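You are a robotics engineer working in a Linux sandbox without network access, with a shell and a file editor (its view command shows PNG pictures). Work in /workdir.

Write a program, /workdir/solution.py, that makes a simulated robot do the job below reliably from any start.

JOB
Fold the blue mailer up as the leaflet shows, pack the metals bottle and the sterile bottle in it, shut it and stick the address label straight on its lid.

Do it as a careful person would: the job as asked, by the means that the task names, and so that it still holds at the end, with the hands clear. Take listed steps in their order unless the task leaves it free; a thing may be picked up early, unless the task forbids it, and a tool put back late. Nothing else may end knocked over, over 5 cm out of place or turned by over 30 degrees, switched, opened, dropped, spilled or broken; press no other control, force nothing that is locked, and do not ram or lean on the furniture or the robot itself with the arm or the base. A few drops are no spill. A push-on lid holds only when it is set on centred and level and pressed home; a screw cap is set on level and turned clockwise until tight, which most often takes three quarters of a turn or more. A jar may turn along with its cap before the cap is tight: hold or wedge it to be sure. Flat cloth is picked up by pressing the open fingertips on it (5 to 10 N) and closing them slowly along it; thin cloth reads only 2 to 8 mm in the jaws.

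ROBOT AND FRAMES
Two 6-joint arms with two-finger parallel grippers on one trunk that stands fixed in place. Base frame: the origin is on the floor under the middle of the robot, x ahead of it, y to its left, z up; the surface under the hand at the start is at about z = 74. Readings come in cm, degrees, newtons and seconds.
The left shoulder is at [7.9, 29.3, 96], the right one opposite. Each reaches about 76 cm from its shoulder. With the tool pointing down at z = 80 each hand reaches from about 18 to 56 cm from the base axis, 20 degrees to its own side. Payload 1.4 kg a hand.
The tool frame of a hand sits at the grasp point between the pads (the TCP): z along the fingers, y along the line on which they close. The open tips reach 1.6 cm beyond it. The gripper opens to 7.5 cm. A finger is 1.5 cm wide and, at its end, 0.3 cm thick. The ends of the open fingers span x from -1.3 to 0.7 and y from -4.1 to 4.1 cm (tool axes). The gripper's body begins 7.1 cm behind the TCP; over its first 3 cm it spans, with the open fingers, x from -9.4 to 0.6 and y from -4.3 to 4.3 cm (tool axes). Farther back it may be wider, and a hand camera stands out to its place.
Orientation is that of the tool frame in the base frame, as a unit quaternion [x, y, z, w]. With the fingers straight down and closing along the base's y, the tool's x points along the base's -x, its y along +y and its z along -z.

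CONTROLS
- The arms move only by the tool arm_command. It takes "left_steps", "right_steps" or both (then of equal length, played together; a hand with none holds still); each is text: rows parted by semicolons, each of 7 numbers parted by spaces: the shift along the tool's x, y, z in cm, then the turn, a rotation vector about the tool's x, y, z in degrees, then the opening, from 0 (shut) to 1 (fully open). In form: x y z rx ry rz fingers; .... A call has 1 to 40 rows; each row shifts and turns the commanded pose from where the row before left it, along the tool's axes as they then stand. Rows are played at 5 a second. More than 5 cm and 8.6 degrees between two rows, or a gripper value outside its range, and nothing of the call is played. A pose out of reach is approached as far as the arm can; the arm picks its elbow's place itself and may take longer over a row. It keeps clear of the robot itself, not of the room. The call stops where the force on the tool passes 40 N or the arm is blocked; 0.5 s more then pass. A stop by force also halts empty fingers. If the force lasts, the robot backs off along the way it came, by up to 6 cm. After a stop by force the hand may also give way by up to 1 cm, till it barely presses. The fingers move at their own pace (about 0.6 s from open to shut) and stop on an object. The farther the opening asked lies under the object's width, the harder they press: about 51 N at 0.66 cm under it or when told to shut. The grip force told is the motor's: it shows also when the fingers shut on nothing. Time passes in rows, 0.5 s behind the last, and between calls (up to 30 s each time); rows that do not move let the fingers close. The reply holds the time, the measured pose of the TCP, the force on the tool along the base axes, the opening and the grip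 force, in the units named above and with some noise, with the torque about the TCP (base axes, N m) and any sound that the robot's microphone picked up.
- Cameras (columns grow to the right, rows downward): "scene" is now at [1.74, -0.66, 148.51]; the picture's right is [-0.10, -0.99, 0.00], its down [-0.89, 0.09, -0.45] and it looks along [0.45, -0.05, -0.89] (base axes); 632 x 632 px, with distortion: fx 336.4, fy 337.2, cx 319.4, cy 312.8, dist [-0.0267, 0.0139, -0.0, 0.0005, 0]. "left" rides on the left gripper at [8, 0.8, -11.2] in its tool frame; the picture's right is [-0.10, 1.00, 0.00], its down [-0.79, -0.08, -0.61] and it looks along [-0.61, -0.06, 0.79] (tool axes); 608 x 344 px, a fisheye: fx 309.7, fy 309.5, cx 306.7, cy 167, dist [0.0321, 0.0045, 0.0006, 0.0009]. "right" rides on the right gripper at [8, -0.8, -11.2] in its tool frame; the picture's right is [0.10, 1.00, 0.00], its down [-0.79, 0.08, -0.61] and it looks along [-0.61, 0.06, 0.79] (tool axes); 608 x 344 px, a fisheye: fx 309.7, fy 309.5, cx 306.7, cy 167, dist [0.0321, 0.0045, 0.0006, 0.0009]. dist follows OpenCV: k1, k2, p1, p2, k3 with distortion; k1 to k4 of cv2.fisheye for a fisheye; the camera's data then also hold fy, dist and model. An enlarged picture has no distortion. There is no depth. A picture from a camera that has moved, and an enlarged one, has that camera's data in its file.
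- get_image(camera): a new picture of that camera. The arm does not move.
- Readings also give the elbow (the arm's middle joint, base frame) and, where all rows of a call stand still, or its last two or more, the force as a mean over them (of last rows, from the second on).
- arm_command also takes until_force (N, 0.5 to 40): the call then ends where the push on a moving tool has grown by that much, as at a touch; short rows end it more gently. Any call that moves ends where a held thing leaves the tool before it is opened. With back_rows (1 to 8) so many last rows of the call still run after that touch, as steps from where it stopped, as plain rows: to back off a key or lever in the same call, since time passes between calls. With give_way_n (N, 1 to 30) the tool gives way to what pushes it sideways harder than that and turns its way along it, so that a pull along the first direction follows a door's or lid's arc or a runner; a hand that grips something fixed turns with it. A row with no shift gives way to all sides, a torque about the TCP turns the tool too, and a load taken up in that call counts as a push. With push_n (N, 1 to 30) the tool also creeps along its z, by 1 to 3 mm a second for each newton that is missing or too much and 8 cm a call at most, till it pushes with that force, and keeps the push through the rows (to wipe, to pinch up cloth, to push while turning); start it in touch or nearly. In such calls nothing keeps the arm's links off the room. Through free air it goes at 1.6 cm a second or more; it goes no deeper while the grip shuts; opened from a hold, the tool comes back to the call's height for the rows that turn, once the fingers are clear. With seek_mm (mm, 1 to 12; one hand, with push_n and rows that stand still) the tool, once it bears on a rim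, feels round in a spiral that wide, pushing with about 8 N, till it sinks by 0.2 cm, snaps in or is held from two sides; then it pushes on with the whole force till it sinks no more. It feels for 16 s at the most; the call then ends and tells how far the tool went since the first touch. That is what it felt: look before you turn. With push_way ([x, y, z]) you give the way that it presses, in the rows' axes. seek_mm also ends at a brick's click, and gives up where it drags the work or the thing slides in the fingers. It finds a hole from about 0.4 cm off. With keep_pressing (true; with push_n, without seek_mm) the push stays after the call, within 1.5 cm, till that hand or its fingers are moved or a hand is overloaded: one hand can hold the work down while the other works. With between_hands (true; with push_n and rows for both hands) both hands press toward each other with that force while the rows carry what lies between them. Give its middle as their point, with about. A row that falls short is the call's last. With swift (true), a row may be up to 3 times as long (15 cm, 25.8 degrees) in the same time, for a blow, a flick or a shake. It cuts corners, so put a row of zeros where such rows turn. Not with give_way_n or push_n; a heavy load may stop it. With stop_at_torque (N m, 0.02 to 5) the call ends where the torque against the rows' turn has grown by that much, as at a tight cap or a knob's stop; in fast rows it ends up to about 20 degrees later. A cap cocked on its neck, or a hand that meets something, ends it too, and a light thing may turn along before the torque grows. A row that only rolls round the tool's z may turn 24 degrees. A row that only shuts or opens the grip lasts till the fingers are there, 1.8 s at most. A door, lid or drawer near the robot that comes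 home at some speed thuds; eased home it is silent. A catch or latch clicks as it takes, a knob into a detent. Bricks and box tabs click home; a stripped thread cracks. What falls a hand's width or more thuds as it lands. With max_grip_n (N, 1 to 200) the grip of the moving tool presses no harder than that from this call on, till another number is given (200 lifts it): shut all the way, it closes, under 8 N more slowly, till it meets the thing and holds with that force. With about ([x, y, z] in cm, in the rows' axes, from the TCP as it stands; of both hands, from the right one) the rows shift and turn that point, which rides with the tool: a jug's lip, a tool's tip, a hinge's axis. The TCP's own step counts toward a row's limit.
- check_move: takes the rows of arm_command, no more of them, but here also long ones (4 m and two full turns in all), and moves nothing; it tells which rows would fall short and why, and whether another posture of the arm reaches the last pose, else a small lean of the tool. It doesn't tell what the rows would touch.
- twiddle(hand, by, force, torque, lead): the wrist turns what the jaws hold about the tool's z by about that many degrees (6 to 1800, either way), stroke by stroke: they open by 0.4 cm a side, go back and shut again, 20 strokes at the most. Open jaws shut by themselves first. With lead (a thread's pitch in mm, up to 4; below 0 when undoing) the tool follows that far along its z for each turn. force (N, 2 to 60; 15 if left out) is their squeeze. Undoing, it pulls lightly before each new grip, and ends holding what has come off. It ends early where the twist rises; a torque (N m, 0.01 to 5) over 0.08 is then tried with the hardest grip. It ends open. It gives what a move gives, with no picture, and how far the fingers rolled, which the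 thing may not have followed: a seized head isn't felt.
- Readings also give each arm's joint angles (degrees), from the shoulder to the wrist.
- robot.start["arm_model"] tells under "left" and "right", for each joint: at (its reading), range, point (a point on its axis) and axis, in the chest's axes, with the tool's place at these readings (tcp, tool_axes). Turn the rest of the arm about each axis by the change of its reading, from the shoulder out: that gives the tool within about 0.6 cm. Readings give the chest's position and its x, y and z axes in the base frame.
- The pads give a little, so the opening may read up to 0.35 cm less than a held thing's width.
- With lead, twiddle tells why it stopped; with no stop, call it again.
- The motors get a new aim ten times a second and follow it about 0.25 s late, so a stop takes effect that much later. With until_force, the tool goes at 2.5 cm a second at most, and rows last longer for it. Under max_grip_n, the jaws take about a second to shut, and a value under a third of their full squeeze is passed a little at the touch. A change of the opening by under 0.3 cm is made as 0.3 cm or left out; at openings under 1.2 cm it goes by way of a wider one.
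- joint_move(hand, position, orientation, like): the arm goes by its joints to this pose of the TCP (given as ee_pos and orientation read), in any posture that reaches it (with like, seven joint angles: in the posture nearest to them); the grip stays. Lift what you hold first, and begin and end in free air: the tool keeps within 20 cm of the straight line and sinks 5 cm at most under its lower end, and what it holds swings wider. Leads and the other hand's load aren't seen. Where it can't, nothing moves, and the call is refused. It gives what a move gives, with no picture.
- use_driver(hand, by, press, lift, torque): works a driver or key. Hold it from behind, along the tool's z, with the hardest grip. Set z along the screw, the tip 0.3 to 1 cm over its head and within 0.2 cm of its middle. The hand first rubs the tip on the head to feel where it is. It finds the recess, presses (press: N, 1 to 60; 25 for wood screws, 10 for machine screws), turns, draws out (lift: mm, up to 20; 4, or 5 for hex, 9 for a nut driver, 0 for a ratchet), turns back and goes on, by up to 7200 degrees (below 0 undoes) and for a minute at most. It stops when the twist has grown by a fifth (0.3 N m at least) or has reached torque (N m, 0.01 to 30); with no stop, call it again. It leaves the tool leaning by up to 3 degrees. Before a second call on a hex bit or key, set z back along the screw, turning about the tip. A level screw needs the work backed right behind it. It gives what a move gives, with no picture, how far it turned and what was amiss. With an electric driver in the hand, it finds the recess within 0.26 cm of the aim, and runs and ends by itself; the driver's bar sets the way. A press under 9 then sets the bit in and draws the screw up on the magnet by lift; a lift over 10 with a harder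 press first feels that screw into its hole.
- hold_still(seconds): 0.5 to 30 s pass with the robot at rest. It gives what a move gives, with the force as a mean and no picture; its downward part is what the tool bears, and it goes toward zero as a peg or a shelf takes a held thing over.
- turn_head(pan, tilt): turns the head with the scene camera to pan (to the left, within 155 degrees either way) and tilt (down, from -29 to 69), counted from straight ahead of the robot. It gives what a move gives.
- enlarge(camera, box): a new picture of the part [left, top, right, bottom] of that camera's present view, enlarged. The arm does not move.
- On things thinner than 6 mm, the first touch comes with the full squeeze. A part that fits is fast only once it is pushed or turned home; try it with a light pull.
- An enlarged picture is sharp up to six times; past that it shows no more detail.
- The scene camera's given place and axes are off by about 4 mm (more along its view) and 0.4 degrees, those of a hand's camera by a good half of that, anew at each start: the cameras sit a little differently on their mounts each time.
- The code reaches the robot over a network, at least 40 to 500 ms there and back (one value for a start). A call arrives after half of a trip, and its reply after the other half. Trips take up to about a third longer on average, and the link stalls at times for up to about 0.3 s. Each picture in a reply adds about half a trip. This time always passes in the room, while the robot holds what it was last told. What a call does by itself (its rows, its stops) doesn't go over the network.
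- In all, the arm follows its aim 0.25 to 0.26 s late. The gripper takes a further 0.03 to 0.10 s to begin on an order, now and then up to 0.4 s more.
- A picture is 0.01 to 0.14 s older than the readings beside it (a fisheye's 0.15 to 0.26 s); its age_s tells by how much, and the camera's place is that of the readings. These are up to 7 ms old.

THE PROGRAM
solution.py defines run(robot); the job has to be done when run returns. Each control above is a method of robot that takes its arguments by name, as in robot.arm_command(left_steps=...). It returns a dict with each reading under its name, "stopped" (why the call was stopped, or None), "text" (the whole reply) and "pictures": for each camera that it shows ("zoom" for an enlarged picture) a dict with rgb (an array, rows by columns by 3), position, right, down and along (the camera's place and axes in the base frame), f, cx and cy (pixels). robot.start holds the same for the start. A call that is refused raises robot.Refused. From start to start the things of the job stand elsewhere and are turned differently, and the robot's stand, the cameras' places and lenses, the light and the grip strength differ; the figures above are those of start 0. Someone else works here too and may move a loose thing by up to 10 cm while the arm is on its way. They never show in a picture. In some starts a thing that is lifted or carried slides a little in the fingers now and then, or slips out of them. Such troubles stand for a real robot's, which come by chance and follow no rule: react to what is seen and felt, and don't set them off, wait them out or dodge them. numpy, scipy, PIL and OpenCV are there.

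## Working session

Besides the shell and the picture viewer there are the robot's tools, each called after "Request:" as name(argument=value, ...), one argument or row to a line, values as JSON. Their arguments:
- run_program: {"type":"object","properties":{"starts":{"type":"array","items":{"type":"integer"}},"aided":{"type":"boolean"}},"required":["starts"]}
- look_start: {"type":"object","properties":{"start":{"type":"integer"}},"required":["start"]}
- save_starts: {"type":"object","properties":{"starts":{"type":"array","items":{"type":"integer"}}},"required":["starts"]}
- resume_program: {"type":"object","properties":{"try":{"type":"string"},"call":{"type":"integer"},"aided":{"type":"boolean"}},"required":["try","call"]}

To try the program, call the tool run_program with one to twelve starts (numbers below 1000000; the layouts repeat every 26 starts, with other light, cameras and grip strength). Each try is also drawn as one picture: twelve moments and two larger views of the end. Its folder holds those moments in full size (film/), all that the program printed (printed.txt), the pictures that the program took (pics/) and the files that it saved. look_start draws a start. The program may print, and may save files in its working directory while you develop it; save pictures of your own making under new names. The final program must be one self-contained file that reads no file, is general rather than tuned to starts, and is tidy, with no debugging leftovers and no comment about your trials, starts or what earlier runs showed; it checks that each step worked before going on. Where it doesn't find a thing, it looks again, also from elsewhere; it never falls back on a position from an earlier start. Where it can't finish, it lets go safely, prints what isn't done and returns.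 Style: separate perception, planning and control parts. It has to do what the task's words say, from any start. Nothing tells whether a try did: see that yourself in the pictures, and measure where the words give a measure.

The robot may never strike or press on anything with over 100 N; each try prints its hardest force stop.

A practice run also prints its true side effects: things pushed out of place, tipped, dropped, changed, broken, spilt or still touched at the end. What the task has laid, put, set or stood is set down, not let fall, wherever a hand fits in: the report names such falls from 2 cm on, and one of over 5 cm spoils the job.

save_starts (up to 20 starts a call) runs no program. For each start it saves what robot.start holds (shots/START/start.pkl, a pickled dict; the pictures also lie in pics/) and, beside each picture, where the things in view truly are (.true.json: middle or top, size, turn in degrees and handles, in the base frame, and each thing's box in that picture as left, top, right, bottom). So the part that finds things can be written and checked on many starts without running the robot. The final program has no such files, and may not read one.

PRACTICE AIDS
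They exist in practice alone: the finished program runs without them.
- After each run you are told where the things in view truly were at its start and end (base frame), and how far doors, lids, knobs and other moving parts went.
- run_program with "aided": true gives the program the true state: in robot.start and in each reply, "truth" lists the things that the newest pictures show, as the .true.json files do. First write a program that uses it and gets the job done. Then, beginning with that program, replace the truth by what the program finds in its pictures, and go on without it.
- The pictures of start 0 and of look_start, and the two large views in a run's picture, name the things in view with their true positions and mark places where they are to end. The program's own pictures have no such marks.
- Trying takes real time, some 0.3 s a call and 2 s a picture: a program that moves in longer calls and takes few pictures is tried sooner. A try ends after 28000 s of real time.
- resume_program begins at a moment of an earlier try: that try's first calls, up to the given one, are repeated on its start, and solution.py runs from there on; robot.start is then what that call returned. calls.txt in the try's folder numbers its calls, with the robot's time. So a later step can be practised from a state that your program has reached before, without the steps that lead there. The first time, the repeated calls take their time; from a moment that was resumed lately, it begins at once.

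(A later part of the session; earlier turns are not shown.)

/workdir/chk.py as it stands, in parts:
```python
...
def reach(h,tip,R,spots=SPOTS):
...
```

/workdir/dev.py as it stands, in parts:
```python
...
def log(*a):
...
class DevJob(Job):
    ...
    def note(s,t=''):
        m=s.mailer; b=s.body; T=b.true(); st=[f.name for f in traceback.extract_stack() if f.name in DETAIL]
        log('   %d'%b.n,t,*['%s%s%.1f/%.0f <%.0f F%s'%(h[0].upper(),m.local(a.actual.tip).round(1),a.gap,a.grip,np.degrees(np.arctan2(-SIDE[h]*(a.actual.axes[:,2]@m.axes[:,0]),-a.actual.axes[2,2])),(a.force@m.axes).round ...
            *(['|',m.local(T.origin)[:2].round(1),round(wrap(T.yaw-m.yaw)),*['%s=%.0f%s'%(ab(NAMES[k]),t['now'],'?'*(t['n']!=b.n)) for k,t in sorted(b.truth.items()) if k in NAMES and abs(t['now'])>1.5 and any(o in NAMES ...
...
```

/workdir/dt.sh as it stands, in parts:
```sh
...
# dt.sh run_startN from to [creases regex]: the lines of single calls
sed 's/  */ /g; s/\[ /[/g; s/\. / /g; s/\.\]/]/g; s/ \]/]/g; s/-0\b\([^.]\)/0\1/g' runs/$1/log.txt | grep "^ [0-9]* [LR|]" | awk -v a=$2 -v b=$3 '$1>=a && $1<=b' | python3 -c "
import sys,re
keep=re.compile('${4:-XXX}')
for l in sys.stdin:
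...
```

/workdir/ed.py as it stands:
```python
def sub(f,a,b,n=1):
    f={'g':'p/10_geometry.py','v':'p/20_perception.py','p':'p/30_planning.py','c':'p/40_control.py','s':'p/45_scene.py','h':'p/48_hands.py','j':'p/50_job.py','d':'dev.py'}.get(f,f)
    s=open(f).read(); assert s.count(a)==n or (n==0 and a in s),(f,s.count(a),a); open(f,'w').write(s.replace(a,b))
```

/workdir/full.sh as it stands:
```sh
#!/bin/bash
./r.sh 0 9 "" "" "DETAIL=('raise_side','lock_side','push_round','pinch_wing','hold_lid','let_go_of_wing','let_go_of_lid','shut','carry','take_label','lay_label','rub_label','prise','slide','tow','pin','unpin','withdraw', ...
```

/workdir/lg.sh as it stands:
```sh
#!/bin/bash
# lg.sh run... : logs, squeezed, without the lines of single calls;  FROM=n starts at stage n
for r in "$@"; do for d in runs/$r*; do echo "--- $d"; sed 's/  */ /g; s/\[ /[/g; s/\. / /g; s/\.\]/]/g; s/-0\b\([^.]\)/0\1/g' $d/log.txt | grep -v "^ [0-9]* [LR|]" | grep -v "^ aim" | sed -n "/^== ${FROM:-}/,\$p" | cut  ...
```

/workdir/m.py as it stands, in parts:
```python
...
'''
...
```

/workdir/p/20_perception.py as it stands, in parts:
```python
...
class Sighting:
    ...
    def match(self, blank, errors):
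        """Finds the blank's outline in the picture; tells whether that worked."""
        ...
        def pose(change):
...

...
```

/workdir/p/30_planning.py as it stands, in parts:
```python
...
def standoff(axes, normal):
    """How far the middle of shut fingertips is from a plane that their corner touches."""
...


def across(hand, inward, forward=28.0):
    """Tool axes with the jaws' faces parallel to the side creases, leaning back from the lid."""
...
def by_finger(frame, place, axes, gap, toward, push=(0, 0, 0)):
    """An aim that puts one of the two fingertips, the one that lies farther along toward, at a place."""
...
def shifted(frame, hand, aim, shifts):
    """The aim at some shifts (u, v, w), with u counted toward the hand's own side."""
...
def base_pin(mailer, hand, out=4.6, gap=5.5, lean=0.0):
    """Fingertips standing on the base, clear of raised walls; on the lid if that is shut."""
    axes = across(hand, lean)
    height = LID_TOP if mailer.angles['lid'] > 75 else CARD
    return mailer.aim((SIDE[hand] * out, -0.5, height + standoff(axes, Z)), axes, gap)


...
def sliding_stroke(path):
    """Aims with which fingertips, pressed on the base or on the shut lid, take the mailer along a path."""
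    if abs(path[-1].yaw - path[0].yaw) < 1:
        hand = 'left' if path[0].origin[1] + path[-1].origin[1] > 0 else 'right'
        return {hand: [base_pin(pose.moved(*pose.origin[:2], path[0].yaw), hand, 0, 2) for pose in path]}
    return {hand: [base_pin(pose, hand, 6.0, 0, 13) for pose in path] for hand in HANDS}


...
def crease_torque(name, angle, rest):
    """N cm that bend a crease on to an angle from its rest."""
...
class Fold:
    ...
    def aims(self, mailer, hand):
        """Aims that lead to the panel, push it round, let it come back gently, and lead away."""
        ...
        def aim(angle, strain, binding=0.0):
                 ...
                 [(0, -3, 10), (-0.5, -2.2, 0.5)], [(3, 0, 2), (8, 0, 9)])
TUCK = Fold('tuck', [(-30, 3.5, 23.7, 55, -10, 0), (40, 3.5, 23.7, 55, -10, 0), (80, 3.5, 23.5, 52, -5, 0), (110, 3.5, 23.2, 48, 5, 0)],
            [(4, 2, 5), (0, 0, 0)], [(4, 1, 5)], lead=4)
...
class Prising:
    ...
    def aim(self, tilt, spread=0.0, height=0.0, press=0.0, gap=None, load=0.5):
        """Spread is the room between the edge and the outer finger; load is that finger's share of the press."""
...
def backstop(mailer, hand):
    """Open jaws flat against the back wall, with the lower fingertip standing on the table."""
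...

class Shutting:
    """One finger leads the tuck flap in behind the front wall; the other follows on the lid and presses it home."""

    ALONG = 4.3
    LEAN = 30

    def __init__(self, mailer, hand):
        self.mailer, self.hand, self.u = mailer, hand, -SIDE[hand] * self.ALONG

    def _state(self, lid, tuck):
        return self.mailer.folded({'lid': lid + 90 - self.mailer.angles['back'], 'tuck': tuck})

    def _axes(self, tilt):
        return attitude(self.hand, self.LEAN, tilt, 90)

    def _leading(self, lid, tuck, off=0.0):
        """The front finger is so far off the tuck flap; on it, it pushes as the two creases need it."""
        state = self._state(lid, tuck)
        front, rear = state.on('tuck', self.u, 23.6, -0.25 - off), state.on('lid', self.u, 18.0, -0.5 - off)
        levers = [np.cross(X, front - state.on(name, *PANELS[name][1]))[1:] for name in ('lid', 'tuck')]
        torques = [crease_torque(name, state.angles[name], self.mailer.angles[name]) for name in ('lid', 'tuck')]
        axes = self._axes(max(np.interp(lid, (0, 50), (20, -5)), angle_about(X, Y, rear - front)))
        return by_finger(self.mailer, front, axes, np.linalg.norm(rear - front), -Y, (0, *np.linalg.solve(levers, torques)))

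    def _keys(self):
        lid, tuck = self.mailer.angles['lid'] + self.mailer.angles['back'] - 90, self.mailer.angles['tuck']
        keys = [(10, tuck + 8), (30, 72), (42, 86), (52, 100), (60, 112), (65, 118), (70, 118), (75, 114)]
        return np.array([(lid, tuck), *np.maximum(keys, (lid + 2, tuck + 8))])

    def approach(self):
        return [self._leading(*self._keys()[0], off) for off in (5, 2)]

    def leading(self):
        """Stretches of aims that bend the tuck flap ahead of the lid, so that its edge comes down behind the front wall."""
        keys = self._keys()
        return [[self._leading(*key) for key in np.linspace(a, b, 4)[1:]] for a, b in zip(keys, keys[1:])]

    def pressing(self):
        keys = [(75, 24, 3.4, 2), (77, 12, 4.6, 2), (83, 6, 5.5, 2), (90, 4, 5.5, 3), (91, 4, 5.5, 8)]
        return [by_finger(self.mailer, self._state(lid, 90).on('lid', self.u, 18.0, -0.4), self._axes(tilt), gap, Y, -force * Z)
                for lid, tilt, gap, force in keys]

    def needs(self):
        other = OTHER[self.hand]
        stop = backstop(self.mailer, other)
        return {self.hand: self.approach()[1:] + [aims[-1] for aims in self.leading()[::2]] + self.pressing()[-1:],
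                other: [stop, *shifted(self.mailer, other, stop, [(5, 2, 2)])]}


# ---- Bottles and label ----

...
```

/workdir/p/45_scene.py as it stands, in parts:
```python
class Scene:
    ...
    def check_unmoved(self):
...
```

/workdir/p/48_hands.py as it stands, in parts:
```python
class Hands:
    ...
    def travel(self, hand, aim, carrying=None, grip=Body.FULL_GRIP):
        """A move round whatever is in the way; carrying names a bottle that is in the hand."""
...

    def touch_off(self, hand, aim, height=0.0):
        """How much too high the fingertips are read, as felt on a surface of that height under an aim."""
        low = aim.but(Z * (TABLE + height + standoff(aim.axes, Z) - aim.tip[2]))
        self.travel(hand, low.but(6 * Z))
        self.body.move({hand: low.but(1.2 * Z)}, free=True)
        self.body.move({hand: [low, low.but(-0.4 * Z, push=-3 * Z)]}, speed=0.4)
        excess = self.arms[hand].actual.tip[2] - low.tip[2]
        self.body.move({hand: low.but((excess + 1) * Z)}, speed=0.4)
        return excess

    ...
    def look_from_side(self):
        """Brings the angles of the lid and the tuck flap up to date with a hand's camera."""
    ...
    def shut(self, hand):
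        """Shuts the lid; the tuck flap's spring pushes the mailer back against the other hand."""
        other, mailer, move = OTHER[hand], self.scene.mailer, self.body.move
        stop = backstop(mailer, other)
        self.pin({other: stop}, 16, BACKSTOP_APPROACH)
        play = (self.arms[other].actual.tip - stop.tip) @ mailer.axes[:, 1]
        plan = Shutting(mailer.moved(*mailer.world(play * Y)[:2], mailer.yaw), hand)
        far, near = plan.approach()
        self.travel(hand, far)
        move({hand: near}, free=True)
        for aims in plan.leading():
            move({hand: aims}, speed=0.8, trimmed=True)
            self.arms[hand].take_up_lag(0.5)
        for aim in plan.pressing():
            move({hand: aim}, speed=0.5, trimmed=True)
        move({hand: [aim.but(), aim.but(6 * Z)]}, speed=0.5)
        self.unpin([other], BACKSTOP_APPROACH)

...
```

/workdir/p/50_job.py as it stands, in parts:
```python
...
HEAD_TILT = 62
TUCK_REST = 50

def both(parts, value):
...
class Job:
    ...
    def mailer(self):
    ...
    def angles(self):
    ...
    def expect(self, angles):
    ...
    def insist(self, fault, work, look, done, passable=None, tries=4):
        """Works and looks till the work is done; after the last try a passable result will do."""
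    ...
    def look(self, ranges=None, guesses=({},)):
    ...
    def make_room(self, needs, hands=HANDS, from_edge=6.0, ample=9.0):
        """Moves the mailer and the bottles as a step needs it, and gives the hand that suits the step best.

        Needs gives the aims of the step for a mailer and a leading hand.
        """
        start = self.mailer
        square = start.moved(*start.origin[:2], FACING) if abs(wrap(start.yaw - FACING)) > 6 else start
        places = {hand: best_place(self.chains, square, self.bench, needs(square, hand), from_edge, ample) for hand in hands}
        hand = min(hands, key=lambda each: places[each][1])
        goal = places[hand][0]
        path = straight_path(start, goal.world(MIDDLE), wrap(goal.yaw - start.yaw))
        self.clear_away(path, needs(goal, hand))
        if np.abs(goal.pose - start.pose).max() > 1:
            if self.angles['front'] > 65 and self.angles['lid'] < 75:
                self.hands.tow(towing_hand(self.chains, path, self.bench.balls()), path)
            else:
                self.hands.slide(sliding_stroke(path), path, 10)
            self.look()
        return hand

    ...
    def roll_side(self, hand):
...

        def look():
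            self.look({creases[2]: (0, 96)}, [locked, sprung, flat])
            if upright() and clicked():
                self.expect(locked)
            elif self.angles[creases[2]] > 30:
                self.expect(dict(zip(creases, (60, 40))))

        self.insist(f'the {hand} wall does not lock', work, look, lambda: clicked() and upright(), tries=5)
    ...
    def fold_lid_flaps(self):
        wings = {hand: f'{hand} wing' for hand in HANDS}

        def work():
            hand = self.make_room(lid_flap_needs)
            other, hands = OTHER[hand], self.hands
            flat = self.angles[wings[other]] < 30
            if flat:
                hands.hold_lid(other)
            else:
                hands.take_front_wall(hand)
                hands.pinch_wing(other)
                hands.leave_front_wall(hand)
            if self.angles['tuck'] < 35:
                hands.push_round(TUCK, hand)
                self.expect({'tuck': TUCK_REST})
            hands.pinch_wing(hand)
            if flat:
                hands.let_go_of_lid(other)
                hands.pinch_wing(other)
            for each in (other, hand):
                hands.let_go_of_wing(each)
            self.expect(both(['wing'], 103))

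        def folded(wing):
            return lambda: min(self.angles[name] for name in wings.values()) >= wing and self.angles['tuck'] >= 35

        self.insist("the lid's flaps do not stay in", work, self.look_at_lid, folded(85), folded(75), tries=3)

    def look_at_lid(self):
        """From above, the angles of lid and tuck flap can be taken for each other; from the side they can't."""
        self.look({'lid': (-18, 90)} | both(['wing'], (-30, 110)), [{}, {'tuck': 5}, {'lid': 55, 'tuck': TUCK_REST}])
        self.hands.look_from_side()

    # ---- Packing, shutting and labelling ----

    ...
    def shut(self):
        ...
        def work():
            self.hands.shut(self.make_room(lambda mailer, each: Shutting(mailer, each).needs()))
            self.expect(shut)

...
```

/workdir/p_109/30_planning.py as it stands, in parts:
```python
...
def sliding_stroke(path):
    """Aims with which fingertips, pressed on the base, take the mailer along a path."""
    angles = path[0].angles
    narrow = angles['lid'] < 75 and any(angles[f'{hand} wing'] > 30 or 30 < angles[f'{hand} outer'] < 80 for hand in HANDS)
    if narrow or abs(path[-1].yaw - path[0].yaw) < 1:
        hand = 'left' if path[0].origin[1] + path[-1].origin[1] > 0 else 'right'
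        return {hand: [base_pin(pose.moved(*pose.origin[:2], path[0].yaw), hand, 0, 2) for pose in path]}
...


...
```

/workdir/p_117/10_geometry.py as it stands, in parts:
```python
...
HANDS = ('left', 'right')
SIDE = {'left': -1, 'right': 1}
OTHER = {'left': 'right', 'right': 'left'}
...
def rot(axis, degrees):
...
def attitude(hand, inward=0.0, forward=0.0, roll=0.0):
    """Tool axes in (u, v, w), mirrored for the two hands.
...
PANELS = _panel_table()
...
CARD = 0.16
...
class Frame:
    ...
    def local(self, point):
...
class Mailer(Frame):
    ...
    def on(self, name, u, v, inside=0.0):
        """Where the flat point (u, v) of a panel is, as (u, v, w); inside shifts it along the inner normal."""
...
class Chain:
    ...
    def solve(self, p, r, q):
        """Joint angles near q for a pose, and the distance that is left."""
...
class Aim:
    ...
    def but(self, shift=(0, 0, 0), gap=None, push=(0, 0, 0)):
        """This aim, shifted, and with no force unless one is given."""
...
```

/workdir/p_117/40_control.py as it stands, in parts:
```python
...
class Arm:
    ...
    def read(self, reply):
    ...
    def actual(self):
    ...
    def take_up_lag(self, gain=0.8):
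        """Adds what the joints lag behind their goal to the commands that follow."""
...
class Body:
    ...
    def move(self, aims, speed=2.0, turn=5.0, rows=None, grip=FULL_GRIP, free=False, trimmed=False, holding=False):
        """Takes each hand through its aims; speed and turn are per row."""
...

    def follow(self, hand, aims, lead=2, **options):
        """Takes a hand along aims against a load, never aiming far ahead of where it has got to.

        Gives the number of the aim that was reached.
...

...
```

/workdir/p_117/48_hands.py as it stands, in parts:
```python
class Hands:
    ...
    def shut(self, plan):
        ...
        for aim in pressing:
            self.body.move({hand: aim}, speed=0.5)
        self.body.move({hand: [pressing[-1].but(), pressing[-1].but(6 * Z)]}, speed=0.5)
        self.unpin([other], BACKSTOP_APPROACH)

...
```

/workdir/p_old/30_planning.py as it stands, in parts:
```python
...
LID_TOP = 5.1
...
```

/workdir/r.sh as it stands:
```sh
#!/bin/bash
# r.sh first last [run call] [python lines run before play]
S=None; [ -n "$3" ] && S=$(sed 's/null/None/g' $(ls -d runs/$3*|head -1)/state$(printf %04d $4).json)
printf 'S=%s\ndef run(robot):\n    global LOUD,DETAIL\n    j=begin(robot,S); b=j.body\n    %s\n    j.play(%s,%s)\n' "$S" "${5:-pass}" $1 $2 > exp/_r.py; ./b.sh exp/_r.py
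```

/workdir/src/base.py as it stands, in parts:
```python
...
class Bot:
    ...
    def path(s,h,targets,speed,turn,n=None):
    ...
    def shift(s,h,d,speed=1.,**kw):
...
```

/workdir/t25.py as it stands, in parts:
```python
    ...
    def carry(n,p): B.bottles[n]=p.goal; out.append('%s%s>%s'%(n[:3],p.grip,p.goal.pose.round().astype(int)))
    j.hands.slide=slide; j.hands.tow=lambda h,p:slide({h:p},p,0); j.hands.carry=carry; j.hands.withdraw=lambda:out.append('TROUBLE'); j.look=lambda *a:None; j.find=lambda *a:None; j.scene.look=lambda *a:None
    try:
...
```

```bash
cd /workdir && cat > e119.py <<'EOF'
exec(open('ed.py').read())
s=open('p/30_planning.py').read()
a=s.index("class Shutting:"); b=s.index("# ---- Bottles and label ----")
s=s[:a]+'''class Shutting:
    """One finger leads the tuck flap in behind the front wall; the other follows on the lid and presses it home."""

    ALONG = 4.3
    LEAN = 30

    def __init__(self, mailer, hand):
        self.mailer, self.hand, self.u = mailer, hand, -SIDE[hand] * self.ALONG
        lid, tuck = mailer.angles['lid'] + mailer.angles['back'] - 90, mailer.angles['tuck']
        keys = [(20, tuck + 6), (42, tuck + 14), (48, 85), (50, 102), (52, 116), (60, 117), (67, 116), (72, 114)]
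        self.keys = np.array([(lid, tuck), *np.maximum(keys, (lid + 2, tuck + 6))])

    def _state(self, lid, tuck):
        return self.mailer.folded({'lid': lid + 90 - self.mailer.angles['back'], 'tuck': tuck})

    def _leading(self, lid, tuck, off=0.0):
        """The front finger is so far off the tuck flap, or pushes on it as both creases need; the rear one keeps off the lid."""
        state = self._state(lid, tuck)
        front, normal = state.on('tuck', self.u, 23.8, -0.3 - off), state.normal('lid')
        levers = [np.cross(X, front - state.on(name, *PANELS[name][1]))[1:] for name in ('lid', 'tuck')]
        torques = [crease_torque(name, state.angles[name], self.mailer.angles[name]) for name in ('lid', 'tuck')]
        tilt = max(np.interp(lid, (0, 45), (20, 5)), lid + tuck - 162)
        rear = state.on('lid', self.u, 16, -np.interp(lid, (55, 70), (1.5, 0.4)))
        gap = np.clip((rear - front) @ normal / (rot(X, tilt) @ Y @ normal), 5, 6.5)
        return by_finger(self.mailer, front, attitude(self.hand, self.LEAN, tilt, 90), gap, -Y, (0, *np.linalg.solve(levers, torques)))

    def approach(self):
        near = self._leading(*self.keys[0], 2)
        return [near.but(3 * Z), near]

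    def leading(self):
        """Stretches of aims that bend the tuck flap ahead of the lid, so that its edge comes down behind the front wall."""
        return [[self._leading(*key) for key in np.linspace(a, b, 4)[1:]] for a, b in zip(self.keys, self.keys[1:])]

    def pressing(self):
        keys = [(75, 14, 6.0, 3), (78, 6, 7, 4), (84, 2, 7.5, 5), (90, 0, 7.5, 6), (91, 0, 7.5, 10)]
        return [by_finger(self.mailer, self._state(lid, 90).on('lid', self.u, 16.2, -0.4), attitude(self.hand, self.LEAN, tilt, 90),
                          gap, Y, -force * Z) for lid, tilt, gap, force in keys]

    def needs(self):
        other = OTHER[self.hand]
        stop = backstop(self.mailer, other)
        return {self.hand: self.approach() + [aims[-1] for aims in self.leading()[1::2]] + self.pressing()[-1:],
                other: [stop, *shifted(self.mailer, other, stop, [(5, 2, 2)])]}


'''+s[b:]
s=s.replace('''    """Fingertips standing on the base, clear of raised walls; on the lid if that is shut."""
    axes = across(hand, lean)
    height = LID_TOP if mailer.angles['lid'] > 75 else CARD
    return mailer.aim((SIDE[hand] * out, -0.5, height + standoff(axes, Z)), axes, gap)
''','''    """Fingertips standing on the base, clear of raised walls."""
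    axes = across(hand, lean)
    return mailer.aim((SIDE[hand] * out, -0.5, CARD + standoff(axes, Z)), axes, gap)


def at_side_wall(mailer, hand, off=0.0, force=0.0):
    """Shut fingers so far off the outside of a side wall, or pressing on it."""
    return mailer.aim((SIDE[hand] * (9.9 + off), 0, 2.4), across(hand, 25, 20), 0, -SIDE[hand] * force * X)
''')
s=s.replace("pressed on the base or on the shut lid, take","pressed on the base, take")
s=s.replace("(80, 3.5, 23.5, 52, -5, 0), (110, 3.5, 23.2, 48, 5, 0)]","(80, 3.5, 23.5, 52, -5, 0), (119, 3.5, 23.2, 48, 7, 0)]")
open('p/30_planning.py','w').write(s)
sub('h','''    def touch_off(self''','''    def shift(self, path):
        """Takes the folded box along a path between the two hands."""
        for hand in HANDS:
            self.travel(hand, at_side_wall(path[0], hand, 3).but(5 * Z))
        self.scene.check_unmoved()
        self.body.move({hand: at_side_wall(path[0], hand, 2) for hand in HANDS}, free=True)
        self.body.move({hand: [at_side_wall(path[0], hand)] + [at_side_wall(pose, hand, 0, 4) for pose in path] for hand in HANDS}, rows=3)
        self.scene.mailer = path[-1]
        self.body.move({hand: [at_side_wall(path[-1], hand, off) for off in (0, 3)] for hand in HANDS}, rows=4)

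    def touch_off(self''')
sub('h','''            move({hand: aims}, speed=0.8, trimmed=True)
            self.arms[hand].take_up_lag(0.5)
''','''            self.body.reach(hand, aims, speed=0.8)
''')
sub('c','''    def follow(self, hand, aims''','''    def reach(self, hand, aims, **options):
        """Takes a hand through aims against a load, and presses on while it lags behind the last."""
        arm = self.arms[hand]
        for way in (aims, aims[-1:] * 2, aims[-1:] * 2):
            self.move({hand: way}, trimmed=True, **options)
            arm.take_up_lag(0.6)
            if np.linalg.norm(arm.actual.tip - arm.aim.tip) < 0.6:
                break

    def follow(self, hand, aims''')
sub('j','''            if self.angles['front'] > 65 and self.angles['lid'] < 75:
''','''            if self.angles['lid'] > 20 and min(self.angles[f'{each} outer'] for each in HANDS) > 80:
                self.hands.shift(path)
            elif self.angles['front'] > 65:
''')
sub('j',"Shutting(mailer, each).needs()))\n            self.expect(shut)","Shutting(mailer, each).needs(), ample=20))\n            self.expect(shut)")
sub('j','TUCK_REST = 50','TUCK_REST = 58')
sub('d',"    tow=lambda","    shift=lambda s,r,p:'-> %s'%p[-1].pose.round(),tow=lambda")
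sub('d',"for h,a in b.arms.items() if a.actual.tip[2]<90]","for h,a in b.arms.items() if a.actual.tip[2]<90 or (a.actual.tip[2]<99 and abs(m.local(a.actual.tip)[0])<12)]")
EOF
python3 e119.py && python3 t50.py
```

```text
37 0 [46, 53, 47, 39, 40, 41, 42, 31, 23, 19, 24, 29, 32, 34, 34] elb [79, 85, 96, 101] | stop [32, 29] pack [-4, 14, -4, 14]
40 0 [40, 50, 55, 50, 51, 53, 54, 43, 35, 31, 36, 41, 44, 46, 46] elb [71, 77, 89, 94] | stop [31, 29] pack [8, 26, 8, 26]
43 0 [26, 36, 51, 53, 55, 56, 58, 55, 47, 43, 48, 53, 56, 58, 58] elb [60, 68, 81, 86] | stop [31, 29] pack [20, 38, 20, 38]
46 0 [10, 21, 42, 49, 50, 49, 50, 67, 59, 55, 60, 62, 58, 56, 56] elb [46, 56, 72, 77] | stop [28, 13] pack [32, 50, 32, 50]
40 6 [16, 26, 46, 50, 51, 53, 54, 43, 35, 31, 36, 41, 44, 46, 46] elb [52, 60, 74, 79] | stop [29, 28] pack [8, 26, 8, 26]
40 -6 [46, 52, 56, 50, 51, 53, 54, 43, 35, 31, 36, 41, 44, 46, 46] elb [83, 89, 100, 105] | stop [35, 31] pack [8, 26, 8, 26]
[-4.3  6.2 22.9] 5.0 20 [0. 0. 0.] [ 34.  22.  83.  42.  76. -57.]
[-4.3  6.2 19.9] 5.0 20 [0. 0. 0.] [ 34.  22.  89.  36.  76. -57.]
[-4.3  1.1 16. ] 5.0 13 [ 0.  -0.  -0.4] [ 37.  19. 100.  32.  74. -53.]
[-4.3 -1.9 12. ] 5.5 6 [ 0.   0.5 -0.8] [ 37.  22. 105.  30.  70. -50.]
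[-4.3 -1.8 10.3] 6.3 5 [ 0.   1.4 -1.3] [ 37.  24. 105.  28.  69. -50.]
[-4.3 -1.1  9.4] 6.5 5 [ 0.   2.5 -1.7] [ 36.  26. 105.  26.  69. -51.]
[-4.3 -0.6  8.8] 6.4 6 [ 0.   3.4 -1.9] [ 36.  27. 105.  25.  69. -51.]
[-4.3 -1.3  7.9] 5.8 15 [ 0.   3.7 -1.5] [ 39.  22. 117.  10.  76. -51.]
[-4.3 -1.9  6.9] 5.2 21 [ 0.   3.8 -1.1] [ 42.  21. 125.  -1.  81. -51.]
[-4.3 -2.2  6.1] 5.1 24 [ 0.   3.8 -0.8] [ 43.  21. 128.  -7.  83. -51.]
[-4.3 -3.2  6.3] 6.0 14 [ 0.  0. -3.] [ 41.  22. 121.   6.  76. -49.]
[-4.3 -3.9  6.3] 7 6 [ 0.  0. -4.] [ 39.  25. 115.  16.  71. -48.]
[-4.3 -4.3  6. ] 7.5 2 [ 0.  0. -5.] [ 38.  27. 113.  20.  68. -48.]
[-4.3 -4.4  5.5] 7.5 0 [ 0.  0. -6.] [ 38.  29. 111.  21.  67. -48.]
[-4.3 -4.4  5.4] 7.5 0 [  0.   0. -10.] [ 38.  29. 111.  21.  67. -48.]
[[-148.0, 173.0], [-88.0, 118.0], [2.0, 175.0], [-88.0, 88.0], [2.0, 178.0], [-118.0, 118.0]]
```

```bash
cd /workdir && cat > e119b.py <<'EOF'
exec(open('ed.py').read())
sub('j','''        self.insist("the lid's flaps do not stay in", work, self.look_at_lid, folded(85), folded(75), tries=3)

    def look_at_lid(self):
        """From above, the angles of lid and tuck flap can be taken for each other; from the side they can't."""
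        self.look({'lid': (-18, 90)} | both(['wing'], (-30, 110)), [{}, {'tuck': 5}, {'lid': 55, 'tuck': TUCK_REST}])
        self.hands.look_from_side()
''','''        def look():
            self.look({'lid': (-18, 30)} | both(['wing'], (-30, 110)), [{'tuck': TUCK_REST}, {'tuck': 5}])
            self.hands.look_from_side()

        self.insist("the lid's flaps do not stay in", work, look, folded(85), folded(75), tries=3)
        self.scene.locked |= set(wings.values())
''')
sub('j','''        self.hands.look_from_side()
        self.insist('the lid does not stay shut', work, self.look_at_lid, lambda: self.angles['lid'] >= 85)
''','''        def look():
            self.look({'lid': (-18, 90)}, [{}, {'lid': 52, 'tuck': TUCK_REST}])
            self.hands.look_from_side()

        self.hands.look_from_side()
        self.insist('the lid does not stay shut', work, look, lambda: self.angles['lid'] >= 85)
''')
EOF
python3 e119b.py; cat > dj.sh <<'EOF'
#!/bin/bash
# dj.sh run_startN from to [creases regex]: single calls with the aims (b.joints)
sed 's/  */ /g; s/\[ /[/g; s/\. / /g; s/\.\]/]/g; s/ \]/]/g; s/-0\b\([^.]\)/0\1/g' runs/$1/log.txt | python3 -c "
import sys,re
keep=re.compile('${4:-XXX}'); on=False
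for l in sys.stdin:
    m=re.match(r' (\d+) [LR|]',l)
    if m:
        on=$2<=int(m[1])<=$3
        if on: print('\n'+re.sub('${5:-XXX}'+r'\[.*?F\[.*?\] ','',' '.join(w for w in l.split() if not re.match(r'\w+=',w) or (keep.match(w) and '?' not in w))),end='')
    elif on and l.startswith(' aim'): print(' ~'+re.match(r' aim (\[.*?\])',l)[1],end='')
print()"
EOF
chmod +x dj.sh; ./m.py "117_start0:702:8:9:DETAIL=('shut','shift','lay_label','rub_label'); j.on=('lid','tuck'); b.joints=True; j.bench.bottles.clear(); j.expect(both(['wing'],100)); j.scene.locked|={'left wing','right wing'}" "117_start13:484:6:9:DETAIL=('shut','shift','lay_label','rub_label','let_go_of_wing'); j.on=('',); b.joints=True"
```

```text
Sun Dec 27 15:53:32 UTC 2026
```

Request:
resume_program(
  try="117_start0",
  call=702,
  aided=true,
)

```text
start 0: the program ran to its end; ended at 1604 s after 118 calls; force stops 0; side effects: none; picture: runs/119_start0/film.png
truly, at the start (base frame, cm): blue mailer middle [49.7, -5.7, 74.1], turned 129.0 degrees; metals bottle middle [36.6, 24.2, 75.7], turned 110.0 degrees; blue mailer inside top [49.4, -6.0, 74.2], turned 129.0 degrees; sterile bottle middle [46.5, 24.4, 75.7], turned -51.0 degrees; address label middle [41.4, -35.8, 81.5], turned -98.0 degrees; blue mailer right inner wall middle [38.6, 7.9, 74.1], turned to 0.0 degrees (shut 90.0, open 0.0); blue mailer tuck flap middle [31.9, -20.1, 74.1], turned to -0.0 degrees (shut 90.0, open 0.0); blue mailer right wall top middle [40.3, 5.8, 74.1], turned to 0.0 degrees (shut 90.0, open 0.0); blue mailer right lid wing middle [30.8, -7.4, 74.1], turned to 0.0 degrees (shut 90.0, open 0.0); blue mailer lid middle [37.6, -15.5, 74.1], turned to -0.0 degrees (shut 90.0,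 open 0.0); blue mailer right outer wall middle [42.1, 3.7, 74.1], turned to 0.0 degrees (shut 90.0, open 0.0); blue mailer right front ear middle [48.3, 8.1, 74.1], turned to -0.0 degrees (shut 90.0, open 0.0); blue mailer back wall middle [43.6, -10.7, 74.1], turned to -0.0 degrees (shut 90.0, open 0.0); blue mailer right back ear middle [36.4, -1.5, 74.1], turned to 0.0 degrees (shut 90.0, open 0.0); blue mailer left lid wing middle [44.1, -23.8, 74.1], turned to 0.0 degrees (shut 90.0, open 0.0); blue mailer left back ear middle [51.0, -19.6, 74.1], turned to 0.0 degrees (shut 90.0, open 0.0)
truly, at the end (base frame, cm): blue mailer middle [41.2, 3.7, 74.1], turned -87.0 degrees; metals bottle middle [40.1, 6.0, 75.9], turned 94.0 degrees; sterile bottle middle [41.8, 1.0, 75.9], turned -86.0 degrees; address label middle [41.3, 1.3, 79.0], turned -88.0 degrees; blue mailer left wall top middle [40.7, 13.1, 79.1], turned to 94.4 degrees (shut 90.0, open 0.0); label feeder middle [45.7, -36.3, 77.7], turned -98.0 degrees; blue mailer right wall top middle [41.6, -5.6, 79.1], turned to 84.4 degrees (shut 90.0, open 0.0); blue mailer right front ear middle [38.6, -5.8, 76.5], turned to 89.5 degrees (shut 90.0, open 0.0); blue mailer left front ear middle [37.7, 12.9, 76.5], turned to 89.5 degrees (shut 90.0, open 0.0); blue mailer left outer wall middle [40.7, 13.3, 76.6], turned to 89.5 degrees (shut 90.0, open 0.0); blue mailer right outer wall middle [41.6, -5.9, 76.6], turned to 89.5 degrees (shut 90.0, open 0.0); blue mailer left inner wall middle [40.8, 12.8, 76.6], turned to 84.7 degrees (shut 90.0, open 0.0); blue mailer right inner wall middle [41.6, -5.3, 76.7], turned to 94.7 degrees (shut 90.0, open 0.0); blue mailer right lid wing middle [41.5, -4.8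, 77.1], turned to 95.1 degrees (shut 90.0, open 0.0); blue mailer left lid wing middle [40.7, 12.1, 77.1], turned to 103.2 degrees (shut 90.0, open 0.0); blue mailer lid middle [41.2, 3.7, 78.9], turned to 91.2 degrees (shut 90.0, open 0.0)
truly, parts that move: blue mailer right inner wall turns from 90 (shut) to 0 (open) degrees: 0 at the start, 0 to 94.7 on the way, 94.7 at the end; blue mailer tuck flap turns from 90 (shut) to 0 (open) degrees: -0 at the start, -0 to 115.1 on the way, 88.3 at the end; blue mailer right wall top turns from 90 (shut) to 0 (open) degrees: 0 at the start, 0 to 84.7 on the way, 84.4 at the end; blue mailer right lid wing turns from 90 (shut) to 0 (open) degrees: 0 at the start, 0 to 95.2 on the way, 95.1 at the end; blue mailer lid turns from 90 (shut) to 0 (open) degrees: -0 at the start, -0.8 to 91.2 on the way, 91.2 at the end; blue mailer right outer wall turns from 90 (shut) to 0 (open) degrees: 0 at the start, 0 to 89.5 on the way, 89.5 at the end; blue mailer right front ear turns from 90 (shut) to 0 (open) degrees: -0 at the start, -0 to 89.5 on the way, 89.5 at the end; blue mailer back wall turns from 90 (shut) to 0 (open) degrees: -0 at the start, -0 to 91.5 on the way, 91.1 at the end
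THROUGH #820
```

```bash
cd /workdir; ./lg.sh 119_start0; ./dj.sh 119_start0 720 750 'lid|tuck' L
```

```text
--- runs/119_start0
== 8 shutting the lid
 side#709 lid=-1(2) tuck=48(54)
 tow#709-716 right -> [44 2 -88]
 look#719 (43.8 2.1 -88)d[-0.5 -0.6]0 ov0.96 LFE=0(90) LBE=0(90) RFE=0(90) RBE=0(90)
 shut#719-744 left
 look#747 (41.0 2.8 -87)d[-0.6 -0.5]-1 ov0.96 lid=34 tuck=66(87) LFE=0(90) LBE=0(90) LW=103(92) RFE=0(90) RBE=0(90)
 side#750 lid=34(32) tuck=66(60)
 shut#750-775 left
 look#778 (40.6 2.8 -88)d[-0.5 -0.6]-1 ov0.96 lid=91(47) LFE=0(90) LBE=0(90) LW=103(92) RFE=0(90) RBE=0(90)
 side#781 lid=91(88) tuck=88?(78)
 done #781 t0 cpu9
== 9 sticking the label on
 label#786 exp [40.8 -36.5 260 ] 7.5 seen [40.5 -36.4 262 ] true [41.4, -35.8, 81.5] -98.0 0 on box [39.2 -1.8 7.5] -11
 find#786 label [41 -36 262] d [-0.9 -0.6] 0
 take_label#786-793 (np.float64(-10.0), np.float64(45.0))
 label#795 exp [40.5 -36.4 262 ] 7.5 seen None true [41.3, 2.1, 84.9] -87.0 26 on box [1.3 0.1 10.9] 0
 label#798 exp [40.8 0.8 -87.8] 10.4 seen [39.8 0.9 -87.2] true [41.0, 1.5, 84.2] -87.0 27 on box [1.9 -0.2 10.2] 0
 label#800 exp [40.8 0.8 -87.8] 10.4 seen [40.1 0.9 -87.8] true [41.1, 1.5, 84.2] -87.0 27 on box [1.9 -0.1 10.2] 0
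 look#819 (40.6 3.2 -88)d[-0.6 -0.5]-1 ov0.97 LFE=0(90) LBE=0(90) LW=103(92) RFE=0(90) RBE=0(90)
 label#820 exp [40.7 1.2 -87.8] 5.1 seen [40.7 0.8 -87.8] true [41.3, 1.3, 79.0] -88.0 2 on box [2.4 0 5 ] -1
 done #820 t0 cpu7

720 R[10.6 8.9 4.6]4.8/0 <59 F[0 1 2] | [-0.6 0.6] 0 tuck=48 ~[10.2 9 5.4]
722 R[2.3 6.1 3.3]4.8/0 <60 F[0 7 -2] | [-0.7 0.5] 0 tuck=48 ~[2.2 6 3.4]
723 R[2.2 6.6 3.2]4.9/0 <61 F[2 2 18] | [-0.7 0.5] 0 tuck=48 ~[2.2 6 2.4]
724 R[2.1 6.6 3.2]4.9/0 <61 F[0 -4 15] | [-0.7 0.5] 0 tuck=48 ~[2.2 6.6 3.2]
725 R[2.2 6.7 3.3]4.9/0 <61 F[1 4 14] | [-0.7 0.5] 0 tuck=48 ~[2.1 6.6 3.2]
726 R[2.2 6.7 3.3]5.0/0 <61 F[0 4 13] | [-0.7 0.5] 0 tuck=48 ~[4.3 7.5 23.1]
727 R[2.2 6.7 3.3]5.0/0 <61 F[0 4 14] | [-0.7 0.5] 0 tuck=48 ~[4.3 7.5 20.1]
728 R[2.2 6.7 3.3]5.0/0 <61 F[1 3 13] | [-0.7 0.4] 0 lid=12 tuck=63 ~[4.3 1.9 16.3]
729 R[2.2 6.7 3.3]5.0/0 <61 F[0 4 13] | [-0.7 0.4] 0 lid=35 tuck=77 ~[4.3 -1.4 12.4]
730 R[2.2 6.7 3.3]5.0/0 <61 F[0 4 13] | [-0.7 0.5] 1 lid=43 tuck=96 ~[4.3 -1.1 10.3]
731 R[2.2 6.7 3.3]5.0/0 <61 F[0 4 13] | [-0.7 0.5] 1 lid=45 tuck=115 ~[4.3 -0.4 9.4]
732 R[2.2 6.7 3.3]5.0/0 <61 F[0 3 14] | [-0.8 0.7] 0 lid=50 tuck=115 ~[4.3 0.1 8.8]
733 R[2.2 6.7 3.3]5.0/0 <61 F[-1 4 13] | [-0.8 0.7] -1 lid=63 tuck=115 ~[4.3 -0.6 7.9]
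734 R[2.2 6.7 3.3]5.0/0 <61 F[1 5 13] | [-0.8 0.7] -1 lid=62 tuck=115 ~[4.3 -0.6 7.9]
735 R[2.2 6.7 3.3]5.0/0 <61 F[0 4 13] | [-0.8 0.7] -1 lid=61 tuck=115 ~[4.3 -0.6 7.9]
736 R[2.2 6.7 3.3]5.0/0 <61 F[0 4 13] | [-0.8 0.7] -1 lid=67 tuck=115 ~[4.3 -1.3 6.9]
737 R[2.2 6.7 3.3]5.0/0 <61 F[-1 4 12] | [-0.8 0.7] -1 lid=71 tuck=115 ~[4.3 -1.5 6.1]
738 R[2.2 6.7 3.3]5.0/0 <61 F[-1 4 14] | [-0.8 0.6] 0 lid=54 tuck=107 ~[4.3 -2.5 6.3]
739 R[2.2 6.7 3.3]5.0/0 <61 F[-1 3 13] | [-0.7 0.6] 0 lid=46 tuck=96 ~[4.3 -3.2 6.3]
740 R[2.2 6.7 3.3]5.0/0 <61 F[0 3 13] | [-0.7 0.6] 0 lid=46 tuck=87 ~[4.3 -3.6 6]
741 R[2.2 6.7 3.3]5.0/0 <61 F[0 3 14] | [-0.6 0.5] 1 lid=45 tuck=98 ~[4.3 -3.7 5.5]
742 R[2.2 6.7 3.3]5.0/0 <61 F[0 3 13] | [-0.6 0.5] 1 lid=46 tuck=101 ~[4.3 -3.7 5.4]
743 R[2.2 6.7 3.3]5.0/0 <61 F[0 2 13] | [-1.3 -2.1] 2 lid=34 tuck=66 ~[4.3 -3.7 11.4]
744 R[9.8 10.3 7]5.1/0 <61 F[-2 0 2] | [-1.3 -2.1] 2 lid=34 tuck=66 ~[10.2 9.7 6.3]
745 R[9.9 10 6.6]5.1/0 <61 F[-1 0 2] | [-1.3 -2.1] 2 lid=34 tuck=66 ~[-26.3 -10 17]
746 | [-1.3 -2.1] 2 lid=34 tuck=66 ~[25.7 -11.5 17]
748 | [-0.5 0.6] 1 lid=34 tuck=66 ~[22 0 17]
```

```bash
cd /workdir && ./dj.sh 119_start0 727 775 'lid|tuck' R | grep -v "^74[5-9]\|^75[0-7]"
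```

```text
727 L[4.4 7.5 19.9]5.0/0 <31 F[4 5 1] | [-0.7 0.5] 0 tuck=48 ~[4.3 7.5 20.1]
728 L[4.3 2.2 16.7]5.0/0 <31 F[3 4 1] | [-0.7 0.4] 0 lid=12 tuck=63 ~[4.3 1.9 16.3]
729 L[4.4 -1.3 12.6]5.3/0 <30 F[-1 0 3] | [-0.7 0.4] 0 lid=35 tuck=77 ~[4.3 -1.4 12.4]
730 L[4.4 -1.1 10.3]6.3/0 <30 F[0 -2 4] | [-0.7 0.5] 1 lid=43 tuck=96 ~[4.3 -1.1 10.3]
731 L[4.3 -0.3 9.3]6.6/2 <30 F[-4 -7 2] | [-0.7 0.5] 1 lid=45 tuck=115 ~[4.3 -0.4 9.4]
732 L[4 -0.3 8.7]6.3/2 <29 F[2 1 2] | [-0.8 0.7] 0 lid=50 tuck=115 ~[4.3 0.1 8.8]
733 L[3.9 -1.1 7.2]5.8/1 <30 F[3 1 0] | [-0.8 0.7] -1 lid=63 tuck=115 ~[4.3 -0.6 7.9]
734 L[4 -1.1 7.3]5.8/2 <30 F[2 1 0] | [-0.8 0.7] -1 lid=62 tuck=115 ~[4.3 -0.6 7.9]
735 L[3.9 -1 7.5]5.8/2 <30 F[0 -1 0] | [-0.8 0.7] -1 lid=61 tuck=115 ~[4.3 -0.6 7.9]
736 L[4 -1.6 6.6]5.2/2 <31 F[2 -1 0] | [-0.8 0.7] -1 lid=67 tuck=115 ~[4.3 -1.3 6.9]
737 L[4 -1.8 6]4.9/2 <31 F[1 -1 0] | [-0.8 0.7] -1 lid=71 tuck=115 ~[4.3 -1.5 6.1]
738 L[4.8 -1.3 7.3]6.0/3 <32 F[-4 -5 3] | [-0.8 0.6] 0 lid=54 tuck=107 ~[4.3 -2.5 6.3]
739 L[5 -1.1 7.7]6.8/3 <32 F[-3 -3 5] | [-0.7 0.6] 0 lid=46 tuck=96 ~[4.3 -3.2 6.3]
740 L[5 -1.2 7.6]7.5/0 <31 F[-4 -5 8] | [-0.7 0.6] 0 lid=46 tuck=87 ~[4.3 -3.6 6]
741 L[5.3 -0.7 7.2]7.5/0 <32 F[-4 -4 7] | [-0.6 0.5] 1 lid=45 tuck=98 ~[4.3 -3.7 5.5]
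742 L[5.3 -0.4 7.2]7.5/0 <32 F[-1 0 12] | [-0.6 0.5] 1 lid=46 tuck=101 ~[4.3 -3.7 5.4]
743 L[4.4 -3.8 11.3]7.5/0 <30 F[0 0 -1] | [-1.3 -2.1] 2 lid=34 tuck=66 ~[4.3 -3.7 11.4]
744 L[4.4 -3.9 11.4]7.5/0 <30 F[-1 -1 -2] | [-1.3 -2.1] 2 lid=34 tuck=66 ~[10.2 9.7 6.3]
758 L[4.6 -0.5 16.7]5.0/0 <30 F[1 -1 2] | [-0.6 0.3] 0 lid=34 tuck=66 ~[4.3 -0.4 16.5]
759 L[4.4 -0.8 13.9]5.0/0 <30 F[0 -1 2] | [-0.6 0.3] 0 lid=34 tuck=66 ~[4.3 -0.7 13.9]
760 L[4.4 -1.5 12]5.6/0 <30 F[0 -2 2] | [-0.5 0.4] 0 lid=41 tuck=74 ~[4.3 -1.4 11.9]
761 L[4.3 -1.3 10.4]6.3/0 <30 F[1 -1 2] | [-0.6 0.4] 0 lid=47 tuck=90 ~[4.3 -1.3 10.3]
762 L[4.3 -0.6 9.3]6.3/1 <30 F[-2 -5 2] | [-0.5 0.4] 0 lid=51 tuck=113 ~[4.3 -0.7 9.4]
763 L[4.1 -0.4 9]6.3/2 <30 F[2 0 3] | [-0.5 0.4] 0 lid=53 tuck=115 ~[4.3 -0.2 8.8]
764 L[4.1 -1.4 7.2]5.8/1 <30 F[3 0 1] | [-0.6 0.4] 0 lid=66 tuck=115 ~[4.3 -0.9 7.9]
765 L[4.1 -1.3 7.2]5.8/1 <30 F[2 -1 0] | [-0.6 0.4] 0 lid=66 tuck=115 ~[4.3 -0.9 7.9]
766 L[4.1 -1.3 7.5]5.8/3 <30 F[1 -1 0] | [-0.6 0.4] 0 lid=65 tuck=115 ~[4.3 -0.9 7.9]
767 L[4.2 -1.8 6.8]5.2/2 <32 F[2 -2 0] | [-0.6 0.4] 0 lid=70 tuck=115 ~[4.3 -1.5 6.9]
768 L[4.2 -2 6.3]5.2/2 <32 F[-1 -6 3] | [-0.6 0.4] 0 lid=74 tuck=115 ~[4.3 -1.8 6.1]
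769 L[4.4 -2.1 6.4]6.0/1 <31 F[-2 -2 1] | [-0.6 0.4] 0 lid=68 tuck=103 ~[4.3 -2.8 6.3]
770 L[4.3 -2.3 6.5]7.0/1 <30 F[-3 -3 2] | [-0.6 0.4] 0 lid=68 tuck=102 ~[4.3 -3.5 6.3]
771 L[4.3 -2.7 5.8]7.5/0 <29 F[-2 -3 3] | [-0.6 0.4] 0 lid=80 tuck=98 ~[4.3 -3.9 6]
772 L[4.3 -2.7 5.2]7.5/0 <29 F[-2 -4 3] | [-0.7 0.3] 0 lid=91 tuck=88 ~[4.3 -3.9 5.5]
773 L[4.4 -2.5 5.4]7.5/0 <29 F[2 -1 8] | [-0.7 0.3] 0 lid=91 tuck=88 ~[4.3 -3.9 5.4]
774 L[4.3 -4 11.3]7.5/0 <30 F[0 1 -2] | [-0.6 0.1] 0 lid=91 tuck=88 ~[4.3 -3.9 11.4]
775 L[4.3 -4 11.4]7.5/0 <30 F[0 0 -2] | [-0.6 0.1] 0 lid=91 tuck=88 ~[10 9.6 6.2]
```

```bash
cd /workdir && cat > e120.py <<'EOF'
exec(open('ed.py').read())
sub('p','''(48, 85), (50, 102), (52, 116), (60, 117), (67, 116), (72, 114)]''','''(48, 85), (50, 102), (52, 114), (60, 114), (67, 114), (73, 114)]''')
sub('p','''        keys = [(75, 14, 6.0, 3), (78, 6, 7, 4), (84, 2, 7.5, 5), (90, 0, 7.5, 6), (91, 0, 7.5, 10)]
        return [by_finger(self.mailer, self._state(lid, 90).on('lid', self.u, 16.2, -0.4), attitude(self.hand, self.LEAN, tilt, 90),
                          gap, Y, -force * Z) for lid, tilt, gap, force in keys]''','''        """The rear finger takes the lid over before the front one leaves the tuck flap."""
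        keys = [(76, 15, 5.1, 2, 4), (79, 6, 6.2, 0, 5), (85, 2, 7.5, 0, 6), (90, 0, 7.5, 0, 7), (91, 0, 7.5, 0, 10)]
        return [by_finger(self.mailer, self._state(lid, 90).on('lid', self.u, 16, -0.4), attitude(self.hand, self.LEAN, tilt, 90),
                          gap, Y, (0, back, -down)) for lid, tilt, gap, back, down in keys]''')
sub('h',"            move({hand: aim}, speed=0.5, trimmed=True)\n        move({hand: [aim.but(), aim.but(6 * Z)]}","            move({hand: aim}, speed=0.5)\n        move({hand: [aim.but(), aim.but(6 * Z)]}")
sub('j',"lambda: self.angles['lid'] >= 85)","lambda: self.angles['lid'] >= 83)")
EOF
python3 e120.py; sed -i "s/'withdraw','travel')/'withdraw','travel','shift')/; s/j.on=('',)\"/j.on=('',); b.joints=True\"/" full.sh; ./full.sh
```

```text
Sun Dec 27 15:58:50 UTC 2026
```

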